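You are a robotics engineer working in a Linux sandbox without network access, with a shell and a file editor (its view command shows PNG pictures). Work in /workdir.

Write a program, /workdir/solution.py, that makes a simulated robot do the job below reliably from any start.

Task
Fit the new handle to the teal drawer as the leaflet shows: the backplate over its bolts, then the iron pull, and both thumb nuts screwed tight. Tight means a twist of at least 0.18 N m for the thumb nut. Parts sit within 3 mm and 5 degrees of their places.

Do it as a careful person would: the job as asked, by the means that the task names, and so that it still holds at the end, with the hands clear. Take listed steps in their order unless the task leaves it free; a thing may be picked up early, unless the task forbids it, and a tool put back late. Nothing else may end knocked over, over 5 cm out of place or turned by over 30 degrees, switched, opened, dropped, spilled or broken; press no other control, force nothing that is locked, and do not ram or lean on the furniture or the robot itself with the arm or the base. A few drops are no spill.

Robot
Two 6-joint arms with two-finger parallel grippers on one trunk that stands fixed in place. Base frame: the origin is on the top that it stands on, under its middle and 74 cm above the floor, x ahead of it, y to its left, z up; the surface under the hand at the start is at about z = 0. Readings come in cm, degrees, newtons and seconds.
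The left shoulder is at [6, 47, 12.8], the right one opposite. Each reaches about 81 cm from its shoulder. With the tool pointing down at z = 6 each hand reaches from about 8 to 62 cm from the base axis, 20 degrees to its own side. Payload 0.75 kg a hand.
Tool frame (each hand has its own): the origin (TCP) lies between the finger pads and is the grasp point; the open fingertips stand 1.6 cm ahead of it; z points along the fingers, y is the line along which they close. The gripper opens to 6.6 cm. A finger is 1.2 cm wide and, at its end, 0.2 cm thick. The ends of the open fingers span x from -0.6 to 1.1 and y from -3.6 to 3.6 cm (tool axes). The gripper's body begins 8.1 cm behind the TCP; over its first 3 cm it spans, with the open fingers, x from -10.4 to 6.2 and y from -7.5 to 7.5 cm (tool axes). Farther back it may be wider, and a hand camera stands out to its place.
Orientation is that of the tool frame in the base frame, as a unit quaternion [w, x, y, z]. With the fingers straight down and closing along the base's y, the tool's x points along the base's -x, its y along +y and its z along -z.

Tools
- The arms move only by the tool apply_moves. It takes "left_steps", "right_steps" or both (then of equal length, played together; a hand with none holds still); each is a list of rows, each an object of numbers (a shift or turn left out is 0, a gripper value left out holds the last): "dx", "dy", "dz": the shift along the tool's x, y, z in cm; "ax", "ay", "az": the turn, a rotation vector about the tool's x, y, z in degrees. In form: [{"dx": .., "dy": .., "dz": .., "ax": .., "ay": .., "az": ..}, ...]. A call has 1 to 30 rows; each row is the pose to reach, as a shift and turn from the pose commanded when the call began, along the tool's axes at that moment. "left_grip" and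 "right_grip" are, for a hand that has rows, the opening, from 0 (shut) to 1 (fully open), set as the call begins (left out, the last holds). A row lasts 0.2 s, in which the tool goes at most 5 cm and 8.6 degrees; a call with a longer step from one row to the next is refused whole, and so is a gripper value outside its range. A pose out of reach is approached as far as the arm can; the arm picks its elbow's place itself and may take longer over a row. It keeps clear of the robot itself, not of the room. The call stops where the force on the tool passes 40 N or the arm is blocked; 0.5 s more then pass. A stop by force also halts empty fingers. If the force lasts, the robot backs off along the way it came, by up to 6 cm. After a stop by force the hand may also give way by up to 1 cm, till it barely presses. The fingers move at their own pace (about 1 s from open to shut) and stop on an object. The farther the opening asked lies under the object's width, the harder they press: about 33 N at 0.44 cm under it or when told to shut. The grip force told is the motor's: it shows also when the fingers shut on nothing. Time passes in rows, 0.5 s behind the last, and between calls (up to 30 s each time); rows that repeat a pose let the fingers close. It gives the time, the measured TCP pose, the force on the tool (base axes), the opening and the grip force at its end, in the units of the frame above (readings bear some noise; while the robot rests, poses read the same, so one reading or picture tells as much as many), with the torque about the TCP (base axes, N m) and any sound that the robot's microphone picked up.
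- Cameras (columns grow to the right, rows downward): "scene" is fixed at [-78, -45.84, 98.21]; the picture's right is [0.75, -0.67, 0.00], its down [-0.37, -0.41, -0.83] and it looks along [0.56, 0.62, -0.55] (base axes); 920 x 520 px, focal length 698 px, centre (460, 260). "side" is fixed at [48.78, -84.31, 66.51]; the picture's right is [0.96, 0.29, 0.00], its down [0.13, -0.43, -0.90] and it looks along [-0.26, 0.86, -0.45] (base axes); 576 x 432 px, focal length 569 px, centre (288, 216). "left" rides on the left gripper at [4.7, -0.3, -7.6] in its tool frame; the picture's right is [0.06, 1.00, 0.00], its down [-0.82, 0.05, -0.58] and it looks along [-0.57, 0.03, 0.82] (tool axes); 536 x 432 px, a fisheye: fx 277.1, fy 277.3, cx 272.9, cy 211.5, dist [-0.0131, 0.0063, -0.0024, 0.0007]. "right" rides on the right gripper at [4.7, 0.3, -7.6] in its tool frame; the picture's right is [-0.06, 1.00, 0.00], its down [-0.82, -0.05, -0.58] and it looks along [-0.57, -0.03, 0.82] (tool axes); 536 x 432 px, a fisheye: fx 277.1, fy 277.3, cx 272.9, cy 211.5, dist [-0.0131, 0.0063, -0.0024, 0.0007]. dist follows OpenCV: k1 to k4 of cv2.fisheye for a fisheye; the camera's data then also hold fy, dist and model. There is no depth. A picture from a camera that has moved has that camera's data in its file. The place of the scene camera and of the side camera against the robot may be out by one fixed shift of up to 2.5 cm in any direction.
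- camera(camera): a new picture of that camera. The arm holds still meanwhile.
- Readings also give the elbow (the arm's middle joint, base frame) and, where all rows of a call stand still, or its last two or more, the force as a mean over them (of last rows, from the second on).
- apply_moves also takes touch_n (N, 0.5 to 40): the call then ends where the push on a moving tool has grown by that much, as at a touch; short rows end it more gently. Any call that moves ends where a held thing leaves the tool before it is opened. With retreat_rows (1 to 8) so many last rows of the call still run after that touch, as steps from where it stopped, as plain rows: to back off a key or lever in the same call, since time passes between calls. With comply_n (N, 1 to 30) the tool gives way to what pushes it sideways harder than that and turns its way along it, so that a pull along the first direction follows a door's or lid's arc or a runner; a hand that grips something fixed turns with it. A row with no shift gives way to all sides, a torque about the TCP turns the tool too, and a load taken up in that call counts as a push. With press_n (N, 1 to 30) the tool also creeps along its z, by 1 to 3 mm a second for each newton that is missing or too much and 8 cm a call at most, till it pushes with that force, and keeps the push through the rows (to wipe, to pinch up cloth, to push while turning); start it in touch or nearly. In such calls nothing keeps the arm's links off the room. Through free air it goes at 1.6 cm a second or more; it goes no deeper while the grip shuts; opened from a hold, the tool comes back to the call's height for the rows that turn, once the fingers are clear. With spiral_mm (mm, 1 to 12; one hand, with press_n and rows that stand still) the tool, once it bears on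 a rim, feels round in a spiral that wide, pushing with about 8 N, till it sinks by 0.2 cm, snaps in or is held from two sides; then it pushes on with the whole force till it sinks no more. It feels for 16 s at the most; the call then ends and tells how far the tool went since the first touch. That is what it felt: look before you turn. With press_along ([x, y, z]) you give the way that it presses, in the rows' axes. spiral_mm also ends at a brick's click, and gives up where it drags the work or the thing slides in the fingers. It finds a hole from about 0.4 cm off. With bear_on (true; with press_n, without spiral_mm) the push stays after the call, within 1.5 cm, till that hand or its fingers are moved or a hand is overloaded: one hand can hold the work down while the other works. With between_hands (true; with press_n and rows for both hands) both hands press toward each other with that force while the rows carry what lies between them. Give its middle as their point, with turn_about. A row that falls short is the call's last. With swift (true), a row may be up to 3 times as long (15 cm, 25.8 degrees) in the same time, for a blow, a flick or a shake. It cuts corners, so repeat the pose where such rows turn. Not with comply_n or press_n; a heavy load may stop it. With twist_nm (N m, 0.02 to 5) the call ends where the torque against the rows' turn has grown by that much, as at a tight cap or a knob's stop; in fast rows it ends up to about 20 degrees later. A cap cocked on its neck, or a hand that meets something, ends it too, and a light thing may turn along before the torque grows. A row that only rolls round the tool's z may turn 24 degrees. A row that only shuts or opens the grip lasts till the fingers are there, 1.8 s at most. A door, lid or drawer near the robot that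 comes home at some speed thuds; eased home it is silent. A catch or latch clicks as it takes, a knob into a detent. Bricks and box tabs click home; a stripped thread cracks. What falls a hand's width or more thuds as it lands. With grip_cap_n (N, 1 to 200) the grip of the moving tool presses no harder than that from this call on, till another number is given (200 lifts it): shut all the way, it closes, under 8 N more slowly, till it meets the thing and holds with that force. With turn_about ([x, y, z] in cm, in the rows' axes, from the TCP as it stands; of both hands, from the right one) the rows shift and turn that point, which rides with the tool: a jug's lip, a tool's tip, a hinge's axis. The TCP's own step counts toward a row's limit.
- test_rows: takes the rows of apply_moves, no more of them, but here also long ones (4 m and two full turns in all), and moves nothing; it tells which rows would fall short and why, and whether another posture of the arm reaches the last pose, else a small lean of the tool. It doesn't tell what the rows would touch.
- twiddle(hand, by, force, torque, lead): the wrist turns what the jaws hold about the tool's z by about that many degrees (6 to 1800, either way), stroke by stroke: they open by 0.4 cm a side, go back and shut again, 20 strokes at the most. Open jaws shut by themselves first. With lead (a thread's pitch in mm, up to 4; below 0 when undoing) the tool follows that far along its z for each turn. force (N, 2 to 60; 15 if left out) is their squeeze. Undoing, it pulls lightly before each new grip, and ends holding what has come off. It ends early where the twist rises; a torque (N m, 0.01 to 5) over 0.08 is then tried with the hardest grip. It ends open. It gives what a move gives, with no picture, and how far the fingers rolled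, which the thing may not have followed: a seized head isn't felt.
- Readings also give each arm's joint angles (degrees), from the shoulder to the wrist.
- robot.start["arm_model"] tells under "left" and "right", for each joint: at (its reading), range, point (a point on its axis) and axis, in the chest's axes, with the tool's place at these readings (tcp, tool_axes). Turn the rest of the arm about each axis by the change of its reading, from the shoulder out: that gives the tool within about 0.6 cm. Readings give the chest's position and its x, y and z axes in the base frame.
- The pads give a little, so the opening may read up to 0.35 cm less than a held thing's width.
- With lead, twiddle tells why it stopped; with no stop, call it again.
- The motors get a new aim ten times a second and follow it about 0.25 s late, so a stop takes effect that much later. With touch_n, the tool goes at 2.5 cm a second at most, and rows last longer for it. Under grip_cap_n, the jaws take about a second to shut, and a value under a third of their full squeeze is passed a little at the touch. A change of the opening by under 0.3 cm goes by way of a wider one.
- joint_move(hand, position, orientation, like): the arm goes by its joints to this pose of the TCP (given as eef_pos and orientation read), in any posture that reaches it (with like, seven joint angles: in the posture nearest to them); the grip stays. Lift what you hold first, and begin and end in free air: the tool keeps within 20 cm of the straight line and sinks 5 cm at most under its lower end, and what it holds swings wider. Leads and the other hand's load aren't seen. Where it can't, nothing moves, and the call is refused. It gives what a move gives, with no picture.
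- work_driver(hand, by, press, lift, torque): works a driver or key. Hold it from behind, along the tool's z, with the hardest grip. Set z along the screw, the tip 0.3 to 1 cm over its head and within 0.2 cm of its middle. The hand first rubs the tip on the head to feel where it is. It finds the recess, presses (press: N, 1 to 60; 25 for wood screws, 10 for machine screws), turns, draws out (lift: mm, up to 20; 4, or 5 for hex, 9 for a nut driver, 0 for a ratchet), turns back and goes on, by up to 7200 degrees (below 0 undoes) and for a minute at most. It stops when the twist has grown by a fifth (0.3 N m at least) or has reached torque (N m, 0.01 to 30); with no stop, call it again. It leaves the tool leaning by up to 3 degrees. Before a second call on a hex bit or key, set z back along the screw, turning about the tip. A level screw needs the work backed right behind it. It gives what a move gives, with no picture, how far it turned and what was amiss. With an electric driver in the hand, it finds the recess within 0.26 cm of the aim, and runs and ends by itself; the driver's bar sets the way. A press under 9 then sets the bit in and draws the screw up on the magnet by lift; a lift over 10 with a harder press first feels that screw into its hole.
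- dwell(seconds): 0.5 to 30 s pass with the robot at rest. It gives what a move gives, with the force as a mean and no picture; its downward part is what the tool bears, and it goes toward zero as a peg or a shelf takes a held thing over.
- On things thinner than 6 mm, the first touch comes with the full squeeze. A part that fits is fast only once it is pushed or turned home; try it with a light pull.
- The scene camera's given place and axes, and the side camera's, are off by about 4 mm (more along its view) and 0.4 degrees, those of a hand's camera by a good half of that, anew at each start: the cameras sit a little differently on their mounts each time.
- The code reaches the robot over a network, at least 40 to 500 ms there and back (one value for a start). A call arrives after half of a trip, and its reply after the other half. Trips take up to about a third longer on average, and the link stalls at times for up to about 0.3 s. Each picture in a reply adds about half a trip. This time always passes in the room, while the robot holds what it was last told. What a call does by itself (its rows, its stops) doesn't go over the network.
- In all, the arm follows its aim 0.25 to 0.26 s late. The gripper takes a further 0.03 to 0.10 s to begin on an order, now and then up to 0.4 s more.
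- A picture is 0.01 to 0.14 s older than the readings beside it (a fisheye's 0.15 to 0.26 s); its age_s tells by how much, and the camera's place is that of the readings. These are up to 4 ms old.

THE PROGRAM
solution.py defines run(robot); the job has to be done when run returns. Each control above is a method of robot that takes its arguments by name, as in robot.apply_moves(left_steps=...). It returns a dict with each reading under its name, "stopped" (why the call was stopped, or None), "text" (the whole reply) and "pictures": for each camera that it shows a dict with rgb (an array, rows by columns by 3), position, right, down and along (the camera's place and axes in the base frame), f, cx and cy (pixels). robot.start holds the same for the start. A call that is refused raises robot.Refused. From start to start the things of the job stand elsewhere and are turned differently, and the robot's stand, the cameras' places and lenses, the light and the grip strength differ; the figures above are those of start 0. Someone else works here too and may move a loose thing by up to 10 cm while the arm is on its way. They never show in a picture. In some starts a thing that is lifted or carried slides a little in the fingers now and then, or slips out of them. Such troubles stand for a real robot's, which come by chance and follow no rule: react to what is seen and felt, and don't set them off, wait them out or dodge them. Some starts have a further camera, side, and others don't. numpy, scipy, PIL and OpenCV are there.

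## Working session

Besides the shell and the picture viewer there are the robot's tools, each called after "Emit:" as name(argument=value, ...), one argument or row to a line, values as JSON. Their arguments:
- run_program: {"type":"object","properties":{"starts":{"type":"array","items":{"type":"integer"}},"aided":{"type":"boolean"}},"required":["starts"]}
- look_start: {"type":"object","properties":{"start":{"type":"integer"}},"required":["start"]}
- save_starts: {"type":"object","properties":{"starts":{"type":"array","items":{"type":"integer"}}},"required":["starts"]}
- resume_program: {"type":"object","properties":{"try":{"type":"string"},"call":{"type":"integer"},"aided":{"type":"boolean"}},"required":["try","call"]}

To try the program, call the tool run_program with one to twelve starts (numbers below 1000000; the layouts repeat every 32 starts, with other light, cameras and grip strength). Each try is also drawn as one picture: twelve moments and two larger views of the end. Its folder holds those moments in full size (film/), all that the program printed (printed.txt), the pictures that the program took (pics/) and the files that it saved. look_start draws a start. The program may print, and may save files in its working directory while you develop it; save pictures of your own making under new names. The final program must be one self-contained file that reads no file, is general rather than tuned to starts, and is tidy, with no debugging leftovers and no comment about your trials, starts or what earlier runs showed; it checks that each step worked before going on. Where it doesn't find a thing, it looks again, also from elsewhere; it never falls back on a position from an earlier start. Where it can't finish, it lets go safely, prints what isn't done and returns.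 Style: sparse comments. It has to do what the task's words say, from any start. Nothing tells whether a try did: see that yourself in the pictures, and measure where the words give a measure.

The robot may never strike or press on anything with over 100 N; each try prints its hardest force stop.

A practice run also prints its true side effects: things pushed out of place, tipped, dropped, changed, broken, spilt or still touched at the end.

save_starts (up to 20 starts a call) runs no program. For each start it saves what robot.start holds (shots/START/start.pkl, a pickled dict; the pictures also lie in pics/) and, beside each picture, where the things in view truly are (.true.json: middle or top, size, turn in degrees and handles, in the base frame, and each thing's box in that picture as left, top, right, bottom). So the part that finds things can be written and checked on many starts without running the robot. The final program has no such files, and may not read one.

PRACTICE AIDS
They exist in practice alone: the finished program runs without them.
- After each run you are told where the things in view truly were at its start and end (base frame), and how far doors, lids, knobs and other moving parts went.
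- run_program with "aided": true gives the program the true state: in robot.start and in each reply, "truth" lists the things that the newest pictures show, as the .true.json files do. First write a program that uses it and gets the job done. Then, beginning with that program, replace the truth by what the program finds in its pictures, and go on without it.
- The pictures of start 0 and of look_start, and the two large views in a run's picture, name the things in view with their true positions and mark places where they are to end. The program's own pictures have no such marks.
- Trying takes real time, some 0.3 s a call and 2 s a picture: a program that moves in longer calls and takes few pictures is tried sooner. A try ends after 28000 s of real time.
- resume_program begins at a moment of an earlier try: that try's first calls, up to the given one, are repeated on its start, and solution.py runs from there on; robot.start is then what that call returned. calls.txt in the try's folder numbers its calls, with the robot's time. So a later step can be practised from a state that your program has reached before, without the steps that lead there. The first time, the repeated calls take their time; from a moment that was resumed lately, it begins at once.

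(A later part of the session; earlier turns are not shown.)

```bash
cd /workdir && cat src/b_kin.py src/d_eyes.py
```

```text
from a_vision import *  #DEV


# -------------------------------------------------------------- kinematics

def grasp_pose(p, heading, pitch=0.0, roll=0.0):
    """Tool pose with the fingers down; heading is where its camera faces, pitch leans the fingers that way."""
    return pose(p, (0, 0, heading)) @ turn(x=roll) @ turn(y=180 - pitch)


class Linkage:
    """Joints: swing, shoulder, elbow, forearm roll, wrist bend, tool roll."""

    def __init__(self, start, side):
        model = start["arm_model"][side]
        real = [0, 1, 3, 4, 5, 6]
        points, axes = np.array(model["point"])[real], np.array(model["axis"])[real]
        self.shoulder = points[1] + start["chest position"]
        self.upper, self.fore = norm(points[2] - points[1]), norm(points[4] - points[2])
        self.hand = norm(model["tcp"] - points[4])
        T = pose(np.add(model["tcp"], start["chest position"]))
        T[:3, :3] = np.array(model["tool_axes"]).T
        q = self.angles(T)
        self.sign = np.sign((self.frames(q)[2] * axes).sum(1))
        self.zero = q - self.sign * np.array(model["at"])[real]
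        limits = np.sort(self.zero[:, None] + self.sign[:, None] * np.array(model["range"])[real], axis=1)
        self.low = np.maximum(limits[:, 0] + 5, [-150, -90, 22, -80, 20, -145])
        self.high = np.minimum(limits[:, 1] - 5, [150, 100, 148, 80, 125, 145])

    def angles(self, T):
        x, y, z = np.moveaxis(T[..., :3, 3] - self.hand * T[..., :3, 2] - self.shoulder, -1, 0)
        a, b = self.upper, self.fore
        bend = np.arccos(np.clip((x * x + y * y + z * z - a * a - b * b) / (2 * a * b), -1, 1))
        lift = np.arctan2(z, np.hypot(x, y)) + np.arctan2(b * np.sin(bend), a + b * np.cos(bend))
        q = np.degrees(np.stack([np.arctan2(y, x), np.pi / 2 - lift, bend] + [0 * x] * 3, -1))
        M = np.swapaxes(self.tool(q)[..., :3, :3], -1, -2) @ T[..., :3, :3]
        wrist = [np.arctan2(M[..., 1, 2], M[..., 0, 2]), np.arccos(np.clip(M[..., 2, 2], -1, 1)),
                 np.arctan2(M[..., 2, 1], -M[..., 2, 0])]
        q[..., 3:] = np.degrees(np.stack(wrist, -1))
        return q

    def frames(self, q):
        """Tool pose, and a point on each joint's axis with that axis; q may hold many postures."""
        q = np.radians(q)
        T, points, axes = np.tile(pose(self.shoulder), q.shape[:-1] + (1, 1)), [], []
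        for j, length in enumerate((0, self.upper, self.fore, 0, self.hand, 0)):
            a, b, axis = (0, 1, 2) if j in (0, 3, 5) else (2, 0, 1)
            points.append(T[..., :3, 3].copy())
            axes.append(T[..., :3, axis].copy())
            c, s = np.cos(q[..., j, None]), np.sin(q[..., j, None])
            T[..., a], T[..., b] = c * T[..., a] + s * T[..., b], c * T[..., b] - s * T[..., a]
            T[..., 3] += length * T[..., 2]
        return T, np.array(points), np.array(axes)

    def tool(self, q):
        return self.frames(q)[0]

    def jacobian(self, q):
        """Twist in the tool's frame for each degree of each joint."""
        T, points, axes = self.frames(q)
        return np.vstack([T[:3, :3].T @ np.radians(np.cross(axes, T[:3, 3] - points)).T, T[:3, :3].T @ axes.T])

    def allows(self, q):
        return ((q >= self.low) & (q <= self.high)).all(-1)


# -------------------------------------------------------------------- arms

PLAY = np.array([0.18, 0.62, 0.32, 0.2, 0.18, 0.22])
SAG = np.array([0, -1.1, -0.45, 0, 0, 0])


class Trouble(Exception):
    """A step went wrong and may be tried again."""


class Arm:
    """One arm. Poses are true ones: the readings corrected by `error` (six joint offsets, camera mount).

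    `lag` is how far the commanded joints lie beyond the read ones; `hold` is the load's pose in the tool.
    """

    def __init__(self, robot, side, error):
        self.robot, self.side, self.error = robot, side, error
        self.links = Linkage(robot.start, side)
        self.sign = np.sign(self.links.shoulder[1])
        self.lag = SAG.copy()
        self.load, self.hold, self.taken, self.settled = None, None, None, None
        self.calibrated, self.askew, self.finger_fits, self.knocks = False, False, 0, 0
        self.read(robot.start)
        self.lens = View(robot.start["pictures"][side])
        self.rated_mount = inv(self.links.tool(self.q)) @ self.lens.T

    def read(self, reply):
        links, (w, *xyz) = self.links, reply[self.side + "_orientation"]
        T = pose(reply[self.side + "_eef_pos"], Rotation.from_quat([*xyz, w]).as_rotvec(degrees=True))
        joints = links.zero + links.sign * np.delete(reply[self.side + "_joint angles"], 2)
        weight = np.array([5, 5, 5, 0.5, 0.5, 0.5])
        J = links.jacobian(joints) * weight[:, None]
        self.q = joints + np.linalg.solve(J.T @ J + np.eye(6), J.T @ (weight * untwist(inv(links.tool(joints)) @ T)))
        self.width = reply[self.side + "_gripper_width"]
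        self.torque = -T[:3, 2] @ reply[self.side + "_torque"]

    def call(self, tool, aim, **arguments):
        reply = getattr(self.robot, tool)(**arguments)
        self.read(reply)
        self.lag = SAG.copy() if reply["stopped"] else aim - self.q
        if self.load and abs(self.width - self.load.kind.width) > 0.6:
            part, self.load = self.load, None
            part.pose, part.last, part.fell = None, (self.tool @ self.hold)[:3, 3], True
            raise Trouble(f"the {part.kind.name} is not in the fingers")
        if reply["stopped"] and "twist_nm" not in arguments:
            self.knocks += "left the tool" not in reply["stopped"]
            raise Trouble(reply["stopped"])
        return not reply["stopped"]

    @property
    def tool(self):
        return self.links.tool(self.q + self.error[:6])

    @property
    def mount(self):
        return self.rated_mount @ twist(self.error[6:])

    @property
    def camera(self):
        return self.tool @ self.mount

    def eased_hold(self, share):
        """The hold, with this share of the load's tilt in the fingers undone."""
        pivot = pose(apply(self.hold, [*apply(inv(self.hold), (0.25, 0, 0.5))[:2], self.load.kind.grip_height]))
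        axis = unit(np.cross(self.hold[:3, 2], self.taken[:3, 2]))
        return pivot @ pose(r=share * tilt_of(inv(self.taken) @ self.hold) * axis) @ inv(pivot) @ self.hold

    def angles(self, T):
        return self.links.angles(T) - self.error[:6]

    def posture(self, T, slack=0):
        """Joint angles that come nearest to T."""
        links = self.links
        low, high = links.low - slack, links.high + slack
        far, near = abs(links.upper + links.fore * np.exp(1j * np.radians([low[2], high[2]] + self.error[2])))
        wrist = T[..., :3, 3] - links.hand * T[..., :3, 2] - links.shoulder
        T = T.copy()
        T[..., :3, 3] += unit(wrist) * np.clip(norm(wrist, axis=-1, keepdims=True), near, far) - wrist
        return np.clip(self.angles(T), low, high)

    def send(self, aims, width=None, **options):
        rows = [untwist(T) for T in inv(self.links.tool(self.q + self.lag)) @ self.links.tool(np.array(aims))]
        options[self.side + "_steps"] = [dict(zip(("dx", "dy", "dz", "ax", "ay", "az"), r.tolist())) for r in rows]
        if width is not None:
            options[self.side + "_grip"] = float(np.clip(width / OPEN, 0, 1))
        return self.call("apply_moves", aims[-1], **options)

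    def follow(self, postures, pace, rest=0, **options):
        """Go through the postures, commanding each joint ahead by its sag and by the play of its friction."""
        postures = np.vstack([self.q, postures])
        lead = SAG + PLAY * np.tanh(np.diff(postures, axis=0) / 0.1)
        aims, last = [], self.q + self.lag
        for q in postures + np.vstack([lead[0], lead]):
            T = self.links.tool(np.linspace(last, q, 9))
            steps = np.array([untwist(inv(a) @ b) for a, b in zip(T, T[1:])])
            n = int(8 * max(norm(steps[:, :3], axis=1).max() / pace, norm(steps[:, 3:], axis=1).max() / 7.5)) + 1
            aims += list(np.linspace(last, q, n + 1)[1:])
            last = q
        aims += [last] * rest
        for some in np.array_split(np.array(aims), (len(aims) + 21) // 22):
            self.send(some, **options)

    def slide(self, T, pace=1.0, **options):
        begin = self.tool
        way = untwist(inv(begin) @ T)
        line = np.array([begin @ twist(way * t) for t in np.linspace(0, 1, int(norm(way[:3]) / 1.5) + 2)[1:]])
        self.follow(self.posture(line, 4), pace, **options)

    def trim_lag(self, was):
        """After a move in free air the lag is known, which keeps its reckoning from drifting."""
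        moved = abs(self.q - was) > 0.1 + 0.3 * PLAY
        self.lag += 0.5 * moved * (SAG + PLAY * np.sign(self.q - was) - self.lag)

    def settle(self, T, within, frame=np.eye(4), tries=8):
        """Creep to T till the miss, as a twist of `frame` in the tool, is within bounds; few joints move at a time."""
        within = np.asarray(within, float)
        for left in range(tries, -1, -1):
            miss = untwist(inv(self.tool @ frame) @ T @ frame) / within
            if abs(miss).max() < 1 or not left or abs(self.lag - SAG).max() > 2.2:
                return abs(miss).max()
            J = adjoint(inv(frame)) @ self.links.jacobian(self.q) / within[:, None]
            choices = []
            for bits in range(1, 64):
                A = J * (bits >> np.arange(6) & 1)
                step = np.linalg.solve(A.T @ A + 0.05 * np.eye(6), A.T @ miss)
                choices.append((norm(miss - A @ step) ** 2 + norm(0.05 * A) ** 2 + 0.05 * step @ step, step))
            step = min(choices, key=lambda c: c[0])[1]
            slack, was = self.lag - SAG, self.q
            push = np.sign(step) * np.maximum(0.85 * PLAY, slack * np.sign(step))
            aim = was + 0.9 * step + SAG + np.where(step != 0, push, np.clip(slack, -0.7 * PLAY, 0.7 * PLAY))
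            self.send(np.linspace(was + self.lag, aim, int(abs(aim - was - self.lag).sum() / 7) + 2)[1:])

    def roll(self, stance, to, pace=22, rest=0, **options):
        begin = self.q[5] + self.lag[5]
        angles = list(np.linspace(begin, to, int(abs(to - begin) / pace) + 2)[1:]) + [to] * rest
        return self.send([np.r_[stance[:5], angle] for angle in [begin] + angles], **options)

    def grip(self, width, force=200):
        self.send([self.q + self.lag] * 3, width, grip_cap_n=force)

    def pinch(self, kind, force=200):
        self.grip(0, force)
        if abs(self.width - kind.width) > 0.4:
            raise Trouble(f"the fingers missed the {kind.name}")

    def look(self):
        self.call("dwell", self.q + self.lag, seconds=0.5)
        view = View(self.robot.camera(camera=self.side)["pictures"][self.side])
        view.T = self.camera
        view.clear = self.unhidden(self.width)
        return view

    def unhidden(self, width):
        return self.lens.clear * (1 - self.lens.cover(fingers(width), inv(self.mount), 4 if self.finger_fits else 12))


class Belief:
    """Kalman filter over both arms' errors and the drawer's pose."""

    SLOTS = {"left": slice(0, 12), "right": slice(12, 24)}

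    def __init__(self):
        self.x = np.zeros(30)
        self.P = np.diag(np.square([1.0, 0.5, 0.6, 2.8, 1.6, 3.0, 0.25, 0.22, 0.4, 0.2, 0.15, 0.1] * 2 + [1] * 6))
        self.base = None

    @property
    def drawer(self):
        return self.base @ twist(self.x[24:])

    def place_drawer(self, T):
        if self.base is not None and abs(yaw_of(inv(self.drawer) @ T)) > 90:
            T = T @ turn(z=180)
        self.base, self.x[24:], self.P[24:], self.P[:, 24:] = T, 0, 0, 0
        self.P[24:, 24:] = spread(2.5, 2.5, 0.02, 0.03, 0.03, 5)

    def loosen_drawer(self, by=1):
        self.P[24:, 24:] += by ** 2 * spread(0.2, 0.2, 0, 0, 0, 0.7)

    def expect(self, arm, drawer):
        """Pose of the drawer, or else of the tool, in the arm's camera, with its Jacobian and covariance."""
        H, first = np.zeros((6, 30)), self.SLOTS[arm.side].start
        C = inv(arm.camera) @ self.drawer if drawer else inv(arm.mount)
        to_thing = adjoint(inv(arm.mount @ C))
        H[:, first + 6:first + 12] = -adjoint(inv(C))
        if drawer:
            H[:, first:first + 6] = -to_thing @ arm.links.jacobian(arm.q + arm.error[:6])
            H[:, 24:] = np.eye(6)
        return C, H, H @ self.P @ H.T + to_thing @ spread(0.05, 0.2) @ to_thing.T * (1 if drawer else 0.15)

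    def absorb(self, H, S, fit):
        gain = self.P @ H.T @ inv(S)
        self.x += gain @ fit.shift
        self.P -= gain @ (S - fit.cov) @ gain.T
        self.P = (self.P + self.P.T) / 2
from c_room import *  #DEV
note = show = keep = lambda *a: None  #DEV


# -------------------------------------------------------------- perception

class Eyes:
    """Finds things in pictures. `front` is the drawer's pose as the last picture showed it."""

    def __init__(self, room):
        self.room, self.belief = room, room.belief
        self.front, self.lost = None, True
        self.leaflet_votes, self.chip_votes = 0, np.zeros(2)

    def fit_fingers(self, arm, view):
        if arm.finger_fits < 3 and arm.width > OPEN - 0.15:
            C, H, S = self.belief.expect(arm, drawer=False)
            image = np.dstack([-view.g, 2 * view.b - 2.6 * view.r, 0.5 * view.g])
            fit = Fit(view, fingers(OPEN), image, C, S, (16, 10, 5, 2, 2), arm.lens.clear)
            if fit.share > 0.85:
                self.belief.absorb(H, S, fit)
                arm.finger_fits += 1

    def look(self, arm):
        view = arm.look()
        self.fit_fingers(arm, view)
        keep(self, arm, view)  #LOG
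        return view

    @staticmethod
    def spot_drawer(view):
        return match(view, teal(view), FRONT, up(TOP), (28, 5), 30, range(0, 180, 4), 0.02, 0.6, 1.5)[0]

    def fit_drawer(self, arm, view, clear, search):
        C, H, S = self.belief.expect(arm, drawer=True)
        paint = cv2.GaussianBlur(np.where(view.g > 250, 0.06, teal(view)), (0, 0), 2)
        near = likeliest(view, FRONT, paint, C, S, clear, 1.3) if search else C
        riders, strays = [], []
        for part in self.room.parts[::-1]:
            if part.fitted is not None:
                if part.kind is not THUMB_NUT:
                    riders.append((part.kind.shape.moved(part.fitted), part.kind.on_drawer(view), clear))
                clear = clear * (1 - view.cover(part.kind.shape, near @ part.fitted, 3))
            elif part.pose is not None and part is not arm.load and part.pose[2, 3] > TOP - 2:
                clear = clear * (1 - view.cover(part.kind.shape, near @ inv(self.belief.drawer) @ part.pose, 4))

        def marks(C):
            found = chips(view, C, clear * (1 - view.cover(BOLTS, C, 3)))
            both_ways = np.array([CHIPS, -CHIPS])
            apart = norm(found[None, :, None] - both_ways[:, None], axis=3)
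            self.chip_votes += (apart.min(2) < 0.25).sum(1)
            way = self.chip_votes.argmax()
            known = apart[way].min(1) < 0.5
            strays.append((~known).sum())
            return both_ways[way, apart[way].argmin(1)[known]], view.pixels(apply(C, found[known]))

        fit = Fit(view, FRONT, view.g - view.r, C, S, (14, 8, 5, 3, 2), clear, marks, 2, begin=near, riders=riders)
        note(' drawer', fit.share, fit.good, fit.marks, strays[-1], search, fit.shift)  #LOG
        show('drawer', view, getattr(view, 'items', []) + [(FRONT, fit.C), (BOLTS, fit.C)] + [(r[0], fit.C) for r in riders])  #LOG
        return H, S, fit, fit.share > 0.7 and fit.good > 40 and strays[-1] <= 1 + fit.marks

    def follow_drawer(self, arm, view):
        """Update the drawer's pose and the arm's errors from a picture; search for the drawer if it has moved."""
        belief, clear = self.belief, view.clear
        if arm.load:
            clear = clear * (1 - view.cover(arm.load.kind.shape, inv(arm.mount) @ arm.hold, 3))
        H, S, fit, sound = self.fit_drawer(arm, view, clear, not arm.calibrated)
        if not sound:
            kept = belief.P.copy()
            belief.loosen_drawer(8)
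            wide = self.fit_drawer(arm, view, clear, True)
            if wide[2].share > 0.6 and wide[2].good + 5 * wide[2].marks > 1.1 * fit.good + 5 * fit.marks:
                H, S, fit, _ = wide
            else:
                belief.P = kept
        self.lost = fit.share < 0.5 or fit.good < 30
        if self.lost:
            raise Trouble("the drawer is not where it was")
        belief.absorb(H, S, fit)
        view.T, arm.calibrated = arm.camera, True
        self.front = view.T @ fit.C

    def open_table(self, view):
        """Mask of the pixels that show the table."""
        h, w = view.r.shape
        rays = view.rays(np.stack(np.meshgrid(np.arange(1.5, w, 4), np.arange(1.5, h, 4)), -1)) @ view.T[:3, :3].T
        eye = view.T[:3, 3]
        ground = eye + rays * eye[2] / np.maximum(-rays[..., 2:], 0.05)
        shown = ~np.any([box.hides(eye, ground) for box in self.room.in_sight()], 0) & (rays[..., 2] < -0.25)
        return view.clear * cv2.resize(cv2.erode(shown.astype(np.float32), None), (w, h),
                                       interpolation=cv2.INTER_NEAREST)

    def find_leaflet(self, view):
        places = np.array([pose((x, y, 0), (0, 0, yaw)) for x in np.arange(40, 58, 0.75) for y in range(-22, 38)
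                           for yaw in range(-10, 11, 2)]) @ turn(y=35)
        rim = np.array([(0, y, 0) for y in range(-20, 21, 2)] + [(0, s * 21, z) for s in (1, -1) for z in range(1, 20, 2)])
        inward = 0.7 * np.array([(0, 0, 1)] * 21 + [(0, -1, 0)] * 10 + [(0, 1, 0)] * 10)
        light = np.log(cv2.GaussianBlur(white(view), (0, 0), 1) + 10)
        clear = view.clear * (1 - view.cover(FRONT, inv(view.T) @ self.belief.drawer, 4))
        inner, outer = (view.pixels(apply_each(inv(view.T) @ places, P)) for P in (rim + inward, rim - inward))
        step = np.clip(sample(light, inner) - sample(light, outer), -0.1, 0.4) - 0.12
        self.leaflet_votes = self.leaflet_votes + (step * sample(clear, inner) * sample(clear, outer)).sum(1)
        if self.leaflet_votes.max() > 3:
            self.room.leaflet = places[self.leaflet_votes.argmax()]
        note(' leaflet', self.leaflet_votes.max(), untwist(places[self.leaflet_votes.argmax()] @ turn(y=-35) @ pose((9.6, 0, 0))))  #LOG

    def measure(self, view, kind, W, table=None):
        """How well the part's outline shows near the pose W, from 0 to 1, and its pose."""
        on_table = self.room.floor(W[:3, 3]) == 0
        clear = view.clear if not on_table else self.open_table(view) if table is None else table
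        C, image = inv(view.T) @ W, kind.image(view)
        far = norm(C[:3, 3])
        reaches = (int(np.clip(300 / far, 5, 20)), int(np.clip(150 / far, 4, 10)), 4, 2, 2)
        long = kind is not THUMB_NUT
        step = 3 if long else 2
        A = np.kron(np.eye(2), W[:3, :3].T)
        fit = Fit(view, kind.shape, image, C, A @ spread(1, 1, 0.1, 0.4, 0.4, 4 if long else 0.01 + 15 * norm(W[:2, 2])) @ A.T,
                  reaches, clear, step=step)
        if long:
            leaning = Fit(view, kind.shape, image, fit.C, spread(0.5, 0.5, 0.6, 4, 4, 2), (8, 4, 2, 2), clear, step=step)
            fit = leaning if leaning.good > 1.08 * fit.good + 3 else fit
        whole = len(kind.shape.outline(inv(fit.C)[:3, 3], step / view.f[0])[0])
        quality = fit.good / max(fit.seen, (0.4 if long else 0.7) * whole) - 0.3 * max(abs(fit.swell) - 1, 0)
        return quality, view.T @ fit.C

    def lie_of_nut(self, view, W):
        """Like `measure`, over all the ways in which a nut that fell can lie."""
        table, corners = self.open_table(view), apply(W, np.vstack(NUT.pieces))
        spot = pose((*corners.mean(0)[:2], corners[:, 2].min()))
        quality, upright = self.measure(view, THUMB_NUT, spot, table)
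        *sideways, upside_down = THUMB_NUT.topples
        if shows_hole(view, inv(view.T) @ upright):
            return self.measure(view, THUMB_NUT, upright @ upside_down, table)
        others = [self.measure(view, THUMB_NUT, upright @ turn(z=yaw) @ lie, table)
                  for lie in sideways for yaw in range(0, 360, 30)]
        note(' lie', quality, np.array([q for q, _ in others]).reshape(2, -1).max(1))  #LOG
        return max((quality + 0.14, upright), *others, key=lambda found: found[0])

    def height_on_bolt(self, view, seat):
        C = inv(view.T) @ self.front @ pose((*seat[:2, 3], 1.2))
        fit = Fit(view, NUT, THUMB_NUT.image(view), C, spread(0.12, 0.12, 0.6, 1, 1, 0.01), (16, 8, 4, 2, 2), step=2)
        note(' on bolt', fit.share, fit.swell, fit.shift + [0, 0, 1.2, 0, 0, 0]); show('nut', view, [(NUT, fit.C)])  #LOG
        return 1.2 + fit.shift[2] if fit.share > 0.5 and fit.good > 20 and norm(fit.shift[:2]) < 0.5 else None

    def search(self, view, kind):
        """All that looks like a loose part of this kind, as (quality, pose)."""
        table, eye, D = self.open_table(view), view.T[:3, 3], self.belief.drawer
        ahead = view.T[:3, :3] @ [0, -0.42, 0.91]
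        middle = eye + ahead * eye[2] / max(-ahead[2], 0.6)
        levels = [(z, kind.on_table, table, middle, min(14 + 0.7 * eye[2], 42))
                  for z in ((0, 1.4) if kind is BACKPLATE else (0,))]
        if eye[2] > TOP + 8:
            levels.append((TOP + min(kind.seat, 0.2), kind.on_drawer, view.clear, D[:3, 3], 16))
        found, long = [], kind is not THUMB_NUT
        lies = [np.eye(4)] + [R @ lie for lie in kind.topples for R in kind.turns if long]
        for (z, feature, clear, middle, radius), lie in itertools.product(levels, lies):
            for score, W in match(view, feature(view), kind.shape, up(z) @ lie, middle, radius,
                                  range(0, 180, 4) if long else (0,), 4 if long else 12, 0.3 if long else 0.2,
                                  count=2 if long else 5, clear=clear):
                if score > 0.45 and self.may_lie(kind, W):
                    quality, W = self.measure(view, kind, W, table)
                    found.append(((score + quality) / 2 if long else 0.8 * score + 0.2 * quality, W))
                    note('  cand', kind.name, score, quality, untwist(W))  #LOG
        if not long:
            for seat in (pose((x, 0, 1.55)) for x in (SPAN, -SPAN)):
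                if self.may_lie(kind, D @ seat) and self.height_on_bolt(view, seat) is not None:
                    found.append((1.0, D @ seat))
        show('search', view, [(kind.shape, inv(view.T) @ W) for q, W in found if q > .4])  #LOG
        return sorted(found, key=lambda f: -f[0])

    def may_lie(self, kind, W):
        x, y, z = p = W[:3, 3]
        taken = [(self.belief.drawer @ part.fitted)[:2, 3] for part in self.room.parts
                 if part.kind is kind and part.fitted is not None]
        return (-10 < x < 56 and -48 < y < 66 and abs(self.room.floor(p) - z) < 5
                and all(norm(p[:2] - other) > 2 for other in taken))

    def follow_load(self, arm, view):
        """Measure where the held part sits in the fingers; gives the pixels that it leaves clear."""
        kind, to_camera = arm.load.kind, inv(arm.mount)
        image = kind.image(view, held=True)
        give = (0.18, 0.08, 0.3, 2.5, 3.5, 1) if kind is THUMB_NUT else (0.4, 0.12, 0.25, 4, 4, 1.5)

        def attempt(about, begin, slack):
            A = adjoint(inv(about)) * [slack, 1, slack, slack, slack, 1]
            return Fit(view, kind.shape, image, to_camera @ about, A @ spread(*give) @ A.T, (14, 8, 4, 2, 2),
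                       step=2.5, begin=to_camera @ begin)

        fit = attempt(arm.settled, arm.hold, 1)
        if fit.share < (0.62 if kind is THUMB_NUT else 0.78) or abs(fit.swell) > 1.4:
            slides = [pose(p) for p in ((0, 0, 0), (1, 0, 0), (-1, 0, 0), (0, 0, 0.6))]
            slides += [turn(x=a) for a in (15, -15)] + [turn(y=s * a) for a in (10, 20, 30, 42) for s in (1, -1)]
            other = max((attempt(T @ arm.hold, T @ arm.hold, 2) for T in slides), key=lambda f: f.good * f.share ** 2)
            other = attempt(arm.mount @ other.C, arm.mount @ other.C, 2)
            if other.good > (1.3 if kind is THUMB_NUT else 1.07) * fit.good and other.share > max(fit.share, 0.6):
                fit, arm.settled = other, arm.mount @ other.C
        note(' held', fit.share, fit.swell, untwist(turn(y=180) @ arm.mount @ fit.C))  #LOG
        view.items = [(kind.shape, fit.C)]  #LOG
        arm.askew = (fit.share < 0.45 or tilt_of(inv(arm.taken) @ arm.mount @ fit.C) > 12
                     or (kind is THUMB_NUT and shows_hole(view, fit.C)))
        if fit.share < 0.45:
            show('held', view, view.items)  #LOG
            raise Trouble(f"the {kind.name} cannot be made out in the fingers")
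        arm.hold = arm.mount @ fit.C
```

```bash
cd /workdir && cat src/a_vision.py src/z_dev.py
```

```text
import itertools
from dataclasses import dataclass
from typing import Callable

import cv2
import numpy as np
from scipy import ndimage as ndi
from scipy.spatial.transform import Rotation

inv, norm = np.linalg.inv, np.linalg.norm
note = lambda *a: None  #DEV

# Lengths are in cm and angles in degrees. Poses are 4 x 4 matrices.
TOP = 14.95
SPAN = 8.0
BOLT = 1.95
TIP = 1.56
OPEN = 6.6


# ---------------------------------------------------------------- geometry

def pose(p=(0, 0, 0), r=(0, 0, 0)):
    T = np.eye(4)
    T[:3, :3] = cv2.Rodrigues(np.radians(np.asarray(r, float)))[0]
    T[:3, 3] = p
    return T


def turn(x=0.0, y=0.0, z=0.0):
    return pose(r=(x, y, z))


def twist(v):
    return pose(v[:3], v[3:6])


def untwist(T):
    return np.r_[T[:3, 3], Rotation.from_matrix(T[:3, :3]).as_rotvec(degrees=True)]


def apply(T, P):
    return np.asarray(P, float) @ T[:3, :3].T + T[:3, 3]


def apply_each(T, P):
    return P @ np.swapaxes(T[..., :3, :3], -1, -2) + T[..., None, :3, 3]


def up(z):
    return pose((0, 0, z))


def adjoint(T):
    A = np.zeros((6, 6))
    A[:3, :3] = A[3:, 3:] = T[:3, :3]
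    A[:3, 3:] = np.radians(np.cross(T[:3, 3], T[:3, :3].T).T)
    return A


def unit(v):
    return v / (norm(v, axis=-1, keepdims=True) + 1e-12)


def yaw_of(T):
    return np.degrees(np.arctan2(T[1, 0], T[0, 0]))


def tilt_of(T):
    return np.degrees(np.arccos(np.clip(T[2, 2], -1, 1)))


def wrap(a):
    return (a + 180) % 360 - 180


def spread(*sigma):
    return np.diag(np.square(np.repeat(np.asarray(sigma, float), 6 // len(sigma))))


# ------------------------------------------------------------------ shapes

def prism(corners, low, high):
    return np.array([(x, y, z) for x, y in corners for z in (low, high)], float)


def lathe(profile, T=np.eye(4), n=24):
    a = np.linspace(0, 2 * np.pi, n, endpoint=False)
    return apply(T, np.vstack([np.c_[r * np.cos(a), r * np.sin(a), 0 * a + z] for r, z in profile]))


def mirrored(corners):
    return [(x, s * y) for x, y in corners for s in (1, -1)]


class Shape:
    """A union of convex pieces, with round through holes (x, radius, low, high)."""

    def __init__(self, pieces, holes=(), sharp_above=-99):
        self.pieces, self.holes, self.sharp_above = pieces, holes, sharp_above

    def moved(self, T):
        return Shape([apply(T, V) for V in self.pieces])

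    def hulls(self, eye):
        for V in self.pieces:
            D = unit(V - eye)
            w = unit(unit(D.max(0) + D.min(0)) + unit(np.clip(eye, V.min(0), V.max(0)) - eye))
            u = unit(np.cross(w, np.eye(3)[np.argmin(abs(w))]))
            flat = np.c_[D @ u, D @ np.cross(w, u)] / np.maximum(D @ w, 0.02)[:, None]
            yield V[cv2.convexHull(flat.astype(np.float32), returnPoints=False)[:, 0]]

    @staticmethod
    def walk(hull, eye, step):
        ahead = np.roll(hull, -1, 0)
        length = norm(unit(ahead - eye) - unit(hull - eye), axis=1)
        ends = np.cumsum(length)
        n = max(12, int(ends[-1] / step))
        at = (np.arange(n) + 0.5) * ends[-1] / n
        k = np.searchsorted(ends, at)
        t = 1 - (ends[k] - at) / length[k]
        a, b = (1 - t) / norm(hull[k] - eye, axis=1), t / norm(ahead[k] - eye, axis=1)
        return hull[k] + (b / (a + b))[:, None] * (ahead - hull)[k], unit(ahead - hull)[k]

    def outline(self, eye, step):
        """Points of the silhouette seen from eye, and their outward directions."""
        hulls = list(self.hulls(eye))
        walls = [unit(np.cross(H - eye, np.roll(H, -1, 0) - eye)) for H in hulls]
        points, outward = [], []

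        def covers(P, slack):
            return np.array([(unit(P - eye) @ W.T).min(1) > slack for W in walls])

        for i, H in enumerate(hulls):
            P, along = self.walk(H, eye, step)
            free = ~np.delete(covers(P, -0.004), i, 0).any(0) & (P[:, 2] > self.sharp_above)
            points.append(P[free])
            outward.append(unit(np.cross(along, P - eye))[free])
        for x, r, low, high in self.holes:
            rim = lathe([(1, 0)], n=20)
            near, far = (high, low) if eye[2] > low else (low, high)
            for z, other in ((near, far), (far, near)):
                P = rim * r + [x, 0, z]
                Q = P + (P - eye) * (other - z) / (z - eye[2])
                free = (np.hypot(Q[:, 0] - x, Q[:, 1]) < r) & (covers(P, 0).sum(0) < 2)
                points.append(P[free])
                outward.append(-rim[free])
        return np.vstack(points), np.vstack(outward)


class Domed(Shape):
    """A shiny round part: the edge of its dome shows well, but a wall seen at a glancing angle does not."""

    def outline(self, eye, step):
        def facing(P):
            return (unit(eye - P) * unit(P * [1, 1, 0])).sum(1)

        P, outward = super().outline(eye, step)
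        if eye[2] < 2:
            return P, outward
        edge = lathe([(1.24, 1.39)], n=int(7.8 / norm(eye) / step) + 1)
        edge, plain = edge[facing(edge) > 0.04], (facing(P) < 0.04) | (facing(P) > 0.28) | (unit(eye)[2] < 0.7)
        return np.vstack([P[plain], edge]), np.vstack([outward[plain], unit(edge * [1, 1, 0])])


def both_ends(pieces):
    return [V * [s, 1, 1] for V in pieces for s in (1, -1)]


BAR = 3.27
FRONT = Shape([np.vstack([prism(mirrored([(16 - i, 5.6 - i), (i - 16, 5.6 - i)]), -1.6, z)
                          for i, z in ((0, -0.17), (0.05, -0.05), (0.17, 0))])], sharp_above=-0.5)
CHIPS = np.array([(-2.41, -3.07, 0), (-0.64, 3.07, 0), (15.16, -0.58, 0), (-13.88, 0.73, 0), (6.2, 1.19, 0),
                  (11.28, -4.28, 0), (1.04, -5.11, 0), (-9.76, -0.7, 0), (-11.38, 4.71, 0), (-15.29, -3.3, 0),
                  (1.29, 2.81, 0), (-15.11, 1.03, 0), (3.98, 0.83, 0), (13.86, 2.25, 0), (0.84, -2.15, 0),
                  (-5.62, 2.9, 0), (-8.41, 3.16, 0), (-10.49, 2.06, 0)])
BOLTS = Shape(both_ends([lathe([(0.3, 0), (0.3, BOLT - 0.08), (0.22, BOLT)], pose((SPAN, 0, 0)), 12)]))
PLATE = Shape([prism(mirrored([(10.8, 0.7), (9.4, 2), (-9.4, 2), (-10.8, 0.7)]), 0, 0.4)],
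              [(s * SPAN, 0.35, 0, 0.4) for s in (1, -1)])
PULL = Shape([lathe([(0.42, -3.3), (0.7, -2.8), (0.7, 2.8), (0.42, 3.3)], pose((0, 0, BAR), (0, 90, 0)))]
             + both_ends([prism(mirrored([(9.2, 0.5), (8, 1.2), (4.1, 0.8), (3.6, 0.4)]), 0, 0.4),
                          np.vstack([lathe([(0.42, 0)], pose(p), 12) for p in ((4.25, 0, 0.4), (3.95, 0, 2.5))]),
                          np.vstack([lathe([(0.42, 0)], pose(p, (0, a, 0)), 12) for p, a in
                                     (((3.95, 0, 2.5), 0), ((3.7, 0, 3.05), -45), ((3.2, 0, BAR), -90))])]),
             [(s * SPAN, 0.35, 0, 0.4) for s in (1, -1)])
NUT = Domed([lathe([(0.75, 0.42), (1.28, 0.57), (1.28, 1.38), (0.8, 1.53), (0.2, 1.6)], n=36),
             lathe([(0.77, 0), (0.77, 0.45)])])


def fingers(width):
    blade = [(0.84, 0.02, TIP), (-0.155, 0.02, TIP), (0.84, 0.2, TIP), (2.0, 2.0, -3.6), (-2.13, 0.52, -4.6)]
    root = prism([(2.8, 1.2), (2.8, 6), (-2.4, 0.6), (-2.4, 6)], -7, -4.2)
    pieces = [(np.array(V) + [0, width / 2, 0]) * [1, s, 1] for V in (blade, root) for s in (1, -1)]
    return Shape(pieces, sharp_above=-1.8)


# ---------------------------------------------------------------- pictures

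def sample(image, uv):
    if not len(uv):
        return np.zeros(uv.shape[:-1])
    flat = np.asarray(uv, np.float32).reshape(len(uv), -1, 2)
    return cv2.remap(image, flat[..., 0], flat[..., 1], cv2.INTER_LINEAR).reshape(uv.shape[:-1] + image.shape[2:])


class View:
    def __init__(self, picture):
        self.rgb = np.asarray(picture["rgb"], np.float32)
        self.r, self.g, self.b = cv2.split(self.rgb)
        self.f = np.array([picture["f"], picture.get("fy", picture["f"])])
        self.c = np.array([picture["cx"], picture["cy"]])
        self.k = picture["dist"] if picture.get("model") == "fisheye" else None
        u, _, vt = np.linalg.svd(np.c_[picture["right"], picture["down"], picture["along"]])
        self.T = pose(picture["position"])
        self.T[:3, :3] = u @ vt
        self.clear = np.zeros(self.r.shape, np.float32)
        self.clear[1:-1, 1:-1] = 1
        if self.k is not None:
            y, x = np.indices(self.r.shape)
            self.clear *= np.hypot(x - self.c[0], y - self.c[1]) < 1.04 * self.f[0]

    def bend(self, t):
        return t * (1 + sum(k * t ** (2 * i + 2) for i, k in enumerate(self.k)))

    def pixels(self, P):
        if self.k is None:
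            return P[..., :2] / np.maximum(P[..., 2:], 1e-3) * self.f + self.c
        r = np.hypot(P[..., 0], P[..., 1]) + 1e-9
        return P[..., :2] * (self.bend(np.minimum(np.arctan2(r, P[..., 2]), 1.7)) / r)[..., None] * self.f + self.c

    def rays(self, uv):
        m = (np.asarray(uv, float) - self.c) / self.f
        r = norm(m, axis=-1, keepdims=True) + 1e-9
        t = np.arctan(r) if self.k is None else r
        for _ in range(0 if self.k is None else 4):
            t = t - self.bend(t) + r
        return np.concatenate([m * np.sin(t) / r, np.cos(t)], -1)

    def cover(self, shape, C, margin=0):
        """Mask of the pixels that a shape at pose C in the camera's frame takes up."""
        mask = np.zeros(self.r.shape, np.uint8)
        eye = inv(C)[:3, 3]
        for H in shape.hulls(eye):
            uv = self.pixels(apply(C, shape.walk(H, eye, 2 / self.f[0])[0]))
            cv2.fillPoly(mask, [np.round(uv * 8).astype(np.int32)], 1, shift=3)
        if margin:
            mask = cv2.dilate(mask, cv2.getStructuringElement(cv2.MORPH_ELLIPSE, (2 * margin + 1,) * 2))
        return mask.astype(np.float32)


class Fit:
    """Pose C of a shape in the camera's frame, from the edges where a channel of `image` falls off outward.

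    The prior and the resulting covariance are over a twist in the shape's own frame. `riders` are further
    (shape, image, clear) that move with it; `swell` is how many pixels its outline shows inside the true one.
    """

    def __init__(self, view, shape, image, C, prior, reaches, clear=None, marks=None, least=3.0, step=4.0,
                 begin=None, riders=()):
        self.view = view
        layers = [(shape, image, view.clear if clear is None else clear), *riders]
        size = 6 + len(layers)
        weight, x = np.eye(size) / 0.5 ** 2, np.zeros(size)
        weight[:6, :6] = inv(prior)
        if begin is not None:
            x[:6] = untwist(inv(C) @ begin)
        for reach in reaches:
            self.C = C @ twist(x)
            edges = [self.edges(*layer, reach, least, step) for layer in layers]
            P, normal, found, strong = map(np.concatenate, zip(*edges))
            owner = np.repeat(np.eye(len(layers)), [len(e[0]) for e in edges], 0)
            seen = owner.sum(0)
            P, normal, found, owner = P[strong], normal[strong], found[strong], owner[strong]
            if marks and reach <= 6:
                M, uv = marks(self.C)
                P, found = np.vstack([P, M, M]), np.vstack([found, uv, uv])
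                normal = np.vstack([normal, np.repeat(np.eye(2), len(M), 0)])
                owner = np.vstack([owner, np.zeros((2 * len(M), len(layers)))])
            edge = owner.any(1)
            noise = np.where(edge, max(1.2, reach / 2) * (2 - owner[:, 0]), 0.4)

            def misfit(x):
                return ((view.pixels(apply(C @ twist(x), P)) - found) * normal).sum(1) + owner @ x[6:]

            for width in (1, 0.6, 0.4, 0.3, 0.25):
                r = misfit(x)
                J = np.array([(misfit(x + d) - r) / 1e-3 for d in np.eye(size) * 1e-3]).T
                w = 1 / (1 + (r / max(0.8, width * reach)) ** 2) ** 2 / noise ** 2
                info = J.T @ (w[:, None] * J) + weight
                x = x - np.linalg.solve(info, J.T @ (w * r) + weight @ x)
        r = misfit(x)
        self.C, self.shift, self.swell, self.cov = C @ twist(x), x[:6], x[6], inv(info)[:6, :6]
        good = owner[abs(r) < 1.2].sum(0)
        self.good, self.seen, self.share = int(good.sum()), int(seen.sum()), good[0] / max(seen[0], 1)
        self.layers = (good, seen, x[6:])  #LOG
        self.marks = int((abs(r[~edge]) < 1.0).sum()) // 2

    def edges(self, shape, image, clear, reach, least, step):
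        view = self.view
        P, out = shape.outline(inv(self.C)[:3, 3], step / view.f[0])
        uv = view.pixels(apply(self.C, P))
        along = np.cross(out, unit(P - inv(self.C)[:3, 3]))
        on_rim = (out[:, 2] == 0)[:, None]
        along = np.where(on_rim, np.cross(out, [0, 0, 1]), along)
        normal = unit(view.pixels(apply(self.C, P + 0.01 * along)) - uv)[:, ::-1] * [1, -1]
        normal *= np.sign(((view.pixels(apply(self.C, P + 0.01 * out)) - uv) * normal).sum(1))[:, None]
        s = np.arange(-reach - 3, reach + 3.1, 0.5)
        line = uv[:, None] + s[None, :, None] * normal[:, None]
        slope = -2 * ndi.gaussian_filter1d(sample(image, line), 1.6, axis=1, order=1, mode="nearest")
        slope = np.atleast_3d(slope).max(2)
        usable = ndi.minimum_filter1d(sample(clear, line), 7, axis=1) > 0.99
        peak = slope >= ndi.maximum_filter1d(slope, 3, axis=1)
        score = slope * usable * peak * (abs(s) <= reach) * (1 - 0.4 * (s / reach) ** 2)
        k = np.clip(score.argmax(1), 1, len(s) - 2)
        a, b, c = (slope[np.arange(len(k)), k + d] for d in (-1, 0, 1))
        at = s[k] + 0.25 * (a - c) / np.minimum(a - 2 * b + c, -1e-6)
        strong = score.max(1) > least
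        keep = usable[:, len(s) // 2]
        return P[keep], normal[keep], (uv + at[:, None] * normal)[keep], strong[keep]


def likeliest(view, shape, image, C, prior, clear, depth):
    """Of poses drawn from the prior, the one with the highest values just inside its outline and the lowest outside."""
    P, out = Shape(shape.pieces).outline(inv(C)[:3, 3], 7 / view.f[0])
    out = unit(out * [1, 1, 0])
    draws = np.random.default_rng(0).standard_normal((1200, 6)) @ np.linalg.cholesky(prior).T
    best = np.zeros((1, 6))
    for scale in (1.4, 0.6, 0.3, 0.15):
        x = best[np.arange(len(draws)) % len(best)] + scale * draws
        T = C @ np.array([twist(v) for v in x])
        inner, outer = (view.pixels(apply_each(T, P + s * depth * max(scale, 0.3) * out)) for s in (-1, 1))
        score = ((sample(image, inner) - sample(image, outer)) * sample(clear, inner) * sample(clear, outer)).sum(1)
        best = x[np.argsort(-score)[:10]]
    return C @ twist(best[0])


def shows_hole(view, C):
    """Whether a dark hole in an even face lies on top of the nut whose outline is at C, so that it is upside down."""
    light, rim = np.log(view.r + view.g + 40), lathe([(1, 0)], n=16)
    middles = np.array([(x, y, 1.8) for x, y in itertools.product(np.linspace(-0.5, 0.5, 21), repeat=2)])
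    rings = [view.pixels(apply(C, middles[:, None] + r * rim)) for r in (0.12, 0.2, 0.28, 0.35, 0.5, 0.62)]
    *inside, near, far = (sample(light, uv) for uv in rings)
    depth = np.percentile(near - np.min(inside, 0), 40, axis=1) * sample(view.clear, rings[4]).min(1)
    note(' hole', (depth / (np.hstack([near, far]).std(1) + 0.05)).max())  #LOG
    return (depth > 1.8 * (np.hstack([near, far]).std(1) + 0.05)).any()


def chips(view, C, clear):
    """Middles of the paint chips on the drawer's front, in its frame."""
    cell = 0.05
    x, y = np.meshgrid(np.arange(-16, 16, cell), np.arange(-5.6, 5.6, cell))
    grid = np.stack([x, y, 0 * x], -1)
    uv = view.pixels(apply(C, grid))
    teal = cv2.GaussianBlur(sample((view.g + view.b) / 2 - 0.7 * view.r, uv), (0, 0), 1.2)
    paint = cv2.blur(cv2.morphologyEx(teal, cv2.MORPH_CLOSE, np.ones((25, 25))), (9, 9))
    bare = 1 - teal / np.maximum(paint, 10)
    hidden = ndi.maximum_filter(sample(clear, uv) < 0.99, 5, mode="constant", cval=1)
    labels, _ = ndi.label(bare > 0.22)
    found = []
    for i, box in enumerate(ndi.find_objects(labels)):
        blob = labels[box] == i + 1
        peak = bare[box][blob].max()
        if peak > 0.36 and blob.sum() < 600 and not hidden[box][blob].any():
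            w = np.clip(bare[box] - 0.2, 0, None) * blob
            found.append(np.tensordot(w, grid[box], 2) / w.sum())
    return np.array(found).reshape(-1, 3)


def match(view, image, shape, rest, middle, radius, yaws, floor, cell=0.25, ring=0.8, count=1, clear=None):
    """Likeliest places of a shape that rests on a level, as (score, pose)."""
    clear = view.clear if clear is None else clear
    pieces = [apply(rest, V) for V in shape.pieces]
    half = int((max(norm(V[:, :2], axis=1).max() for V in pieces) + ring) / cell) + 1
    n = int(radius / cell)
    x, y = np.meshgrid(*[m + np.arange(-n - half, n + half + 1) * cell for m in middle[:2]])
    heights = np.array([V[:, 2].max() - 0.4 for V in pieces])
    upper = heights > heights.min() + 1.5
    layers = []
    for chosen in (upper, ~upper):
        if chosen.any():
            uv = view.pixels(apply(inv(view.T), np.stack([x, y, 0 * x + heights[chosen].mean() + 0.2], -1)))
            seen, value = sample(clear, uv), sample(image, uv)
            layers.append(([V for V, c in zip(pieces, chosen) if c], seen, seen * value, seen * value ** 2))
    disc = cv2.getStructuringElement(cv2.MORPH_ELLIPSE, (2 * int(ring / cell) + 1,) * 2)
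    best, best_yaw = np.full((2 * n + 1,) * 2, -1.0), np.zeros((2 * n + 1,) * 2)
    for yaw in yaws:
        sums, area = 0, 0
        for group, seen, value, square in layers:
            inside = np.zeros((2 * half + 1,) * 2, np.uint8)
            for V in group:
                corners = np.round((apply(turn(z=yaw), V)[:, :2] / cell + half) * 8).astype(np.int32)
                cv2.fillConvexPoly(inside, cv2.convexHull(corners), 1, shift=3)
            whole, inside = cv2.dilate(inside, disc).astype(np.float32), inside.astype(np.float32)
            area += inside.sum()
            sums = sums + np.array([cv2.matchTemplate(a, b, cv2.TM_CCORR) for a, b in (
                (seen, inside), (seen, whole), (value, inside), (value, whole), (square, whole))], float)
        n_in, n_all, s_in, s_all, s_sq = sums
        n_all = np.maximum(n_all, 1)
        part, mean = np.clip(n_in / n_all, 0.02, 0.98), s_all / n_all
        variance = np.maximum(s_sq / n_all - mean ** 2, 0) + floor ** 2
        score = (s_in - n_in * mean) / n_all / np.sqrt(part * (1 - part) * variance)
        score *= np.clip(n_in / area / 0.6, 0, 1) ** 0.5
        best_yaw[score > best] = yaw
        best = np.maximum(best, score)
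    found = []
    for _ in range(count):
        i, j = np.unravel_index(best.argmax(), best.shape)
        place = (x[i + half, j + half], y[i + half, j + half], 0)
        found.append((best[i, j], pose(place, (0, 0, best_yaw[i, j])) @ rest))
        cv2.circle(best, (int(j), int(i)), int(2.4 / cell), -1, -1)
    return found
import pickle, time, traceback
np.set_printoptions(precision=2,suppress=True,linewidth=200)
class _Rec:
    def __init__(s,robot):
        s.r=robot; s.start=robot.start; s.Refused=robot.Refused; s.log=[('start',{},robot.start)]; s.n=0; s.truth=robot.start.get('truth',[])
    def __getattr__(s,name):
        def f(**kw):
            r=getattr(s.r,name)(**kw); s.n+=1; s.log.append((name,kw,r)); s.truth=r.get('truth',s.truth)
            extra=[l for l in r['text'].split('\n') if not l.startswith(('t:','left_','right_','chest','head pan','taken','left joints','right joints','stops so far'))]
            if extra and 'torque grew' not in extra[0]: note('  !',name,' | '.join(extra)[:160])
            return r
        return f
REC=None; _k=[0]
_F=open('notes.txt','w'); _print=print
def print(*a): _print(*a,file=_F,flush=True)
def note(*a): print(REC.n if REC else '',*[round(float(x),2) if isinstance(x,(float,np.floating)) else x for x in a])
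def show(tag,v,items):
    sc=1.5; im=cv2.resize(np.clip(v.rgb[...,::-1],0,255).astype(np.uint8),None,fx=sc,fy=sc,interpolation=cv2.INTER_CUBIC)
    cols=[(0,0,255),(0,255,0),(255,0,255),(0,255,255),(255,128,0)]
    for k,(sh,C) in enumerate(items):
        P=sh if isinstance(sh,np.ndarray) else sh.outline(inv(C)[:3,3],5/v.f[0])[0]
        for u in v.pixels(apply(C,P)):
            if abs(u).max()<3000: cv2.circle(im,tuple(np.round(((u+.5)*sc-.5)*8).astype(int)),6,cols[k%5],-1,cv2.LINE_AA,3)
    _k[0]+=1; cv2.imwrite(f'd{REC.n:03d}_{_k[0]:03d}_{tag}.jpg',im,[1,88])
def true(name): return [(t['centre'],t['yaw'],t['tilt'],t['foot_top_z']) for t in REC.truth if name in t['name']]
KEPT=[]
def keep(eyes,arm,view):
    cp=lambda x: None if x is None else np.array(x)
    KEPT.append(dict(n=REC.n,T=view.T.copy(),side=arm.side,mount=arm.mount,q=arm.q.copy(),width=arm.width,truth=REC.truth,eyes=eyes,
        load=arm.load and arm.load.kind.name,hold=cp(arm.hold),taken=cp(arm.settled),x=eyes.belief.x.copy(),P=eyes.belief.P.copy(),base=cp(eyes.belief.base),calibrated=arm.calibrated,
        parts=[(cp(p.pose),cp(p.fitted)) for p in eyes.room.parts]))
def dump():
    for k in KEPT:
        e=k.pop('eyes'); k.update(leaflet=e.room.leaflet,rest=e.room.rest)
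    pickle.dump(KEPT,open('views.pkl','wb'))
_run=run
def run(robot):
    global REC
    REC=_Rec(robot); t0=time.process_time()
    try: _run(REC)
    except Exception: traceback.print_exc(file=_F); _print('CRASH')
    finally:
        print('cpu',round(time.process_time()-t0)); pickle.dump(REC.log,open('log.pkl','wb')); dump()
```

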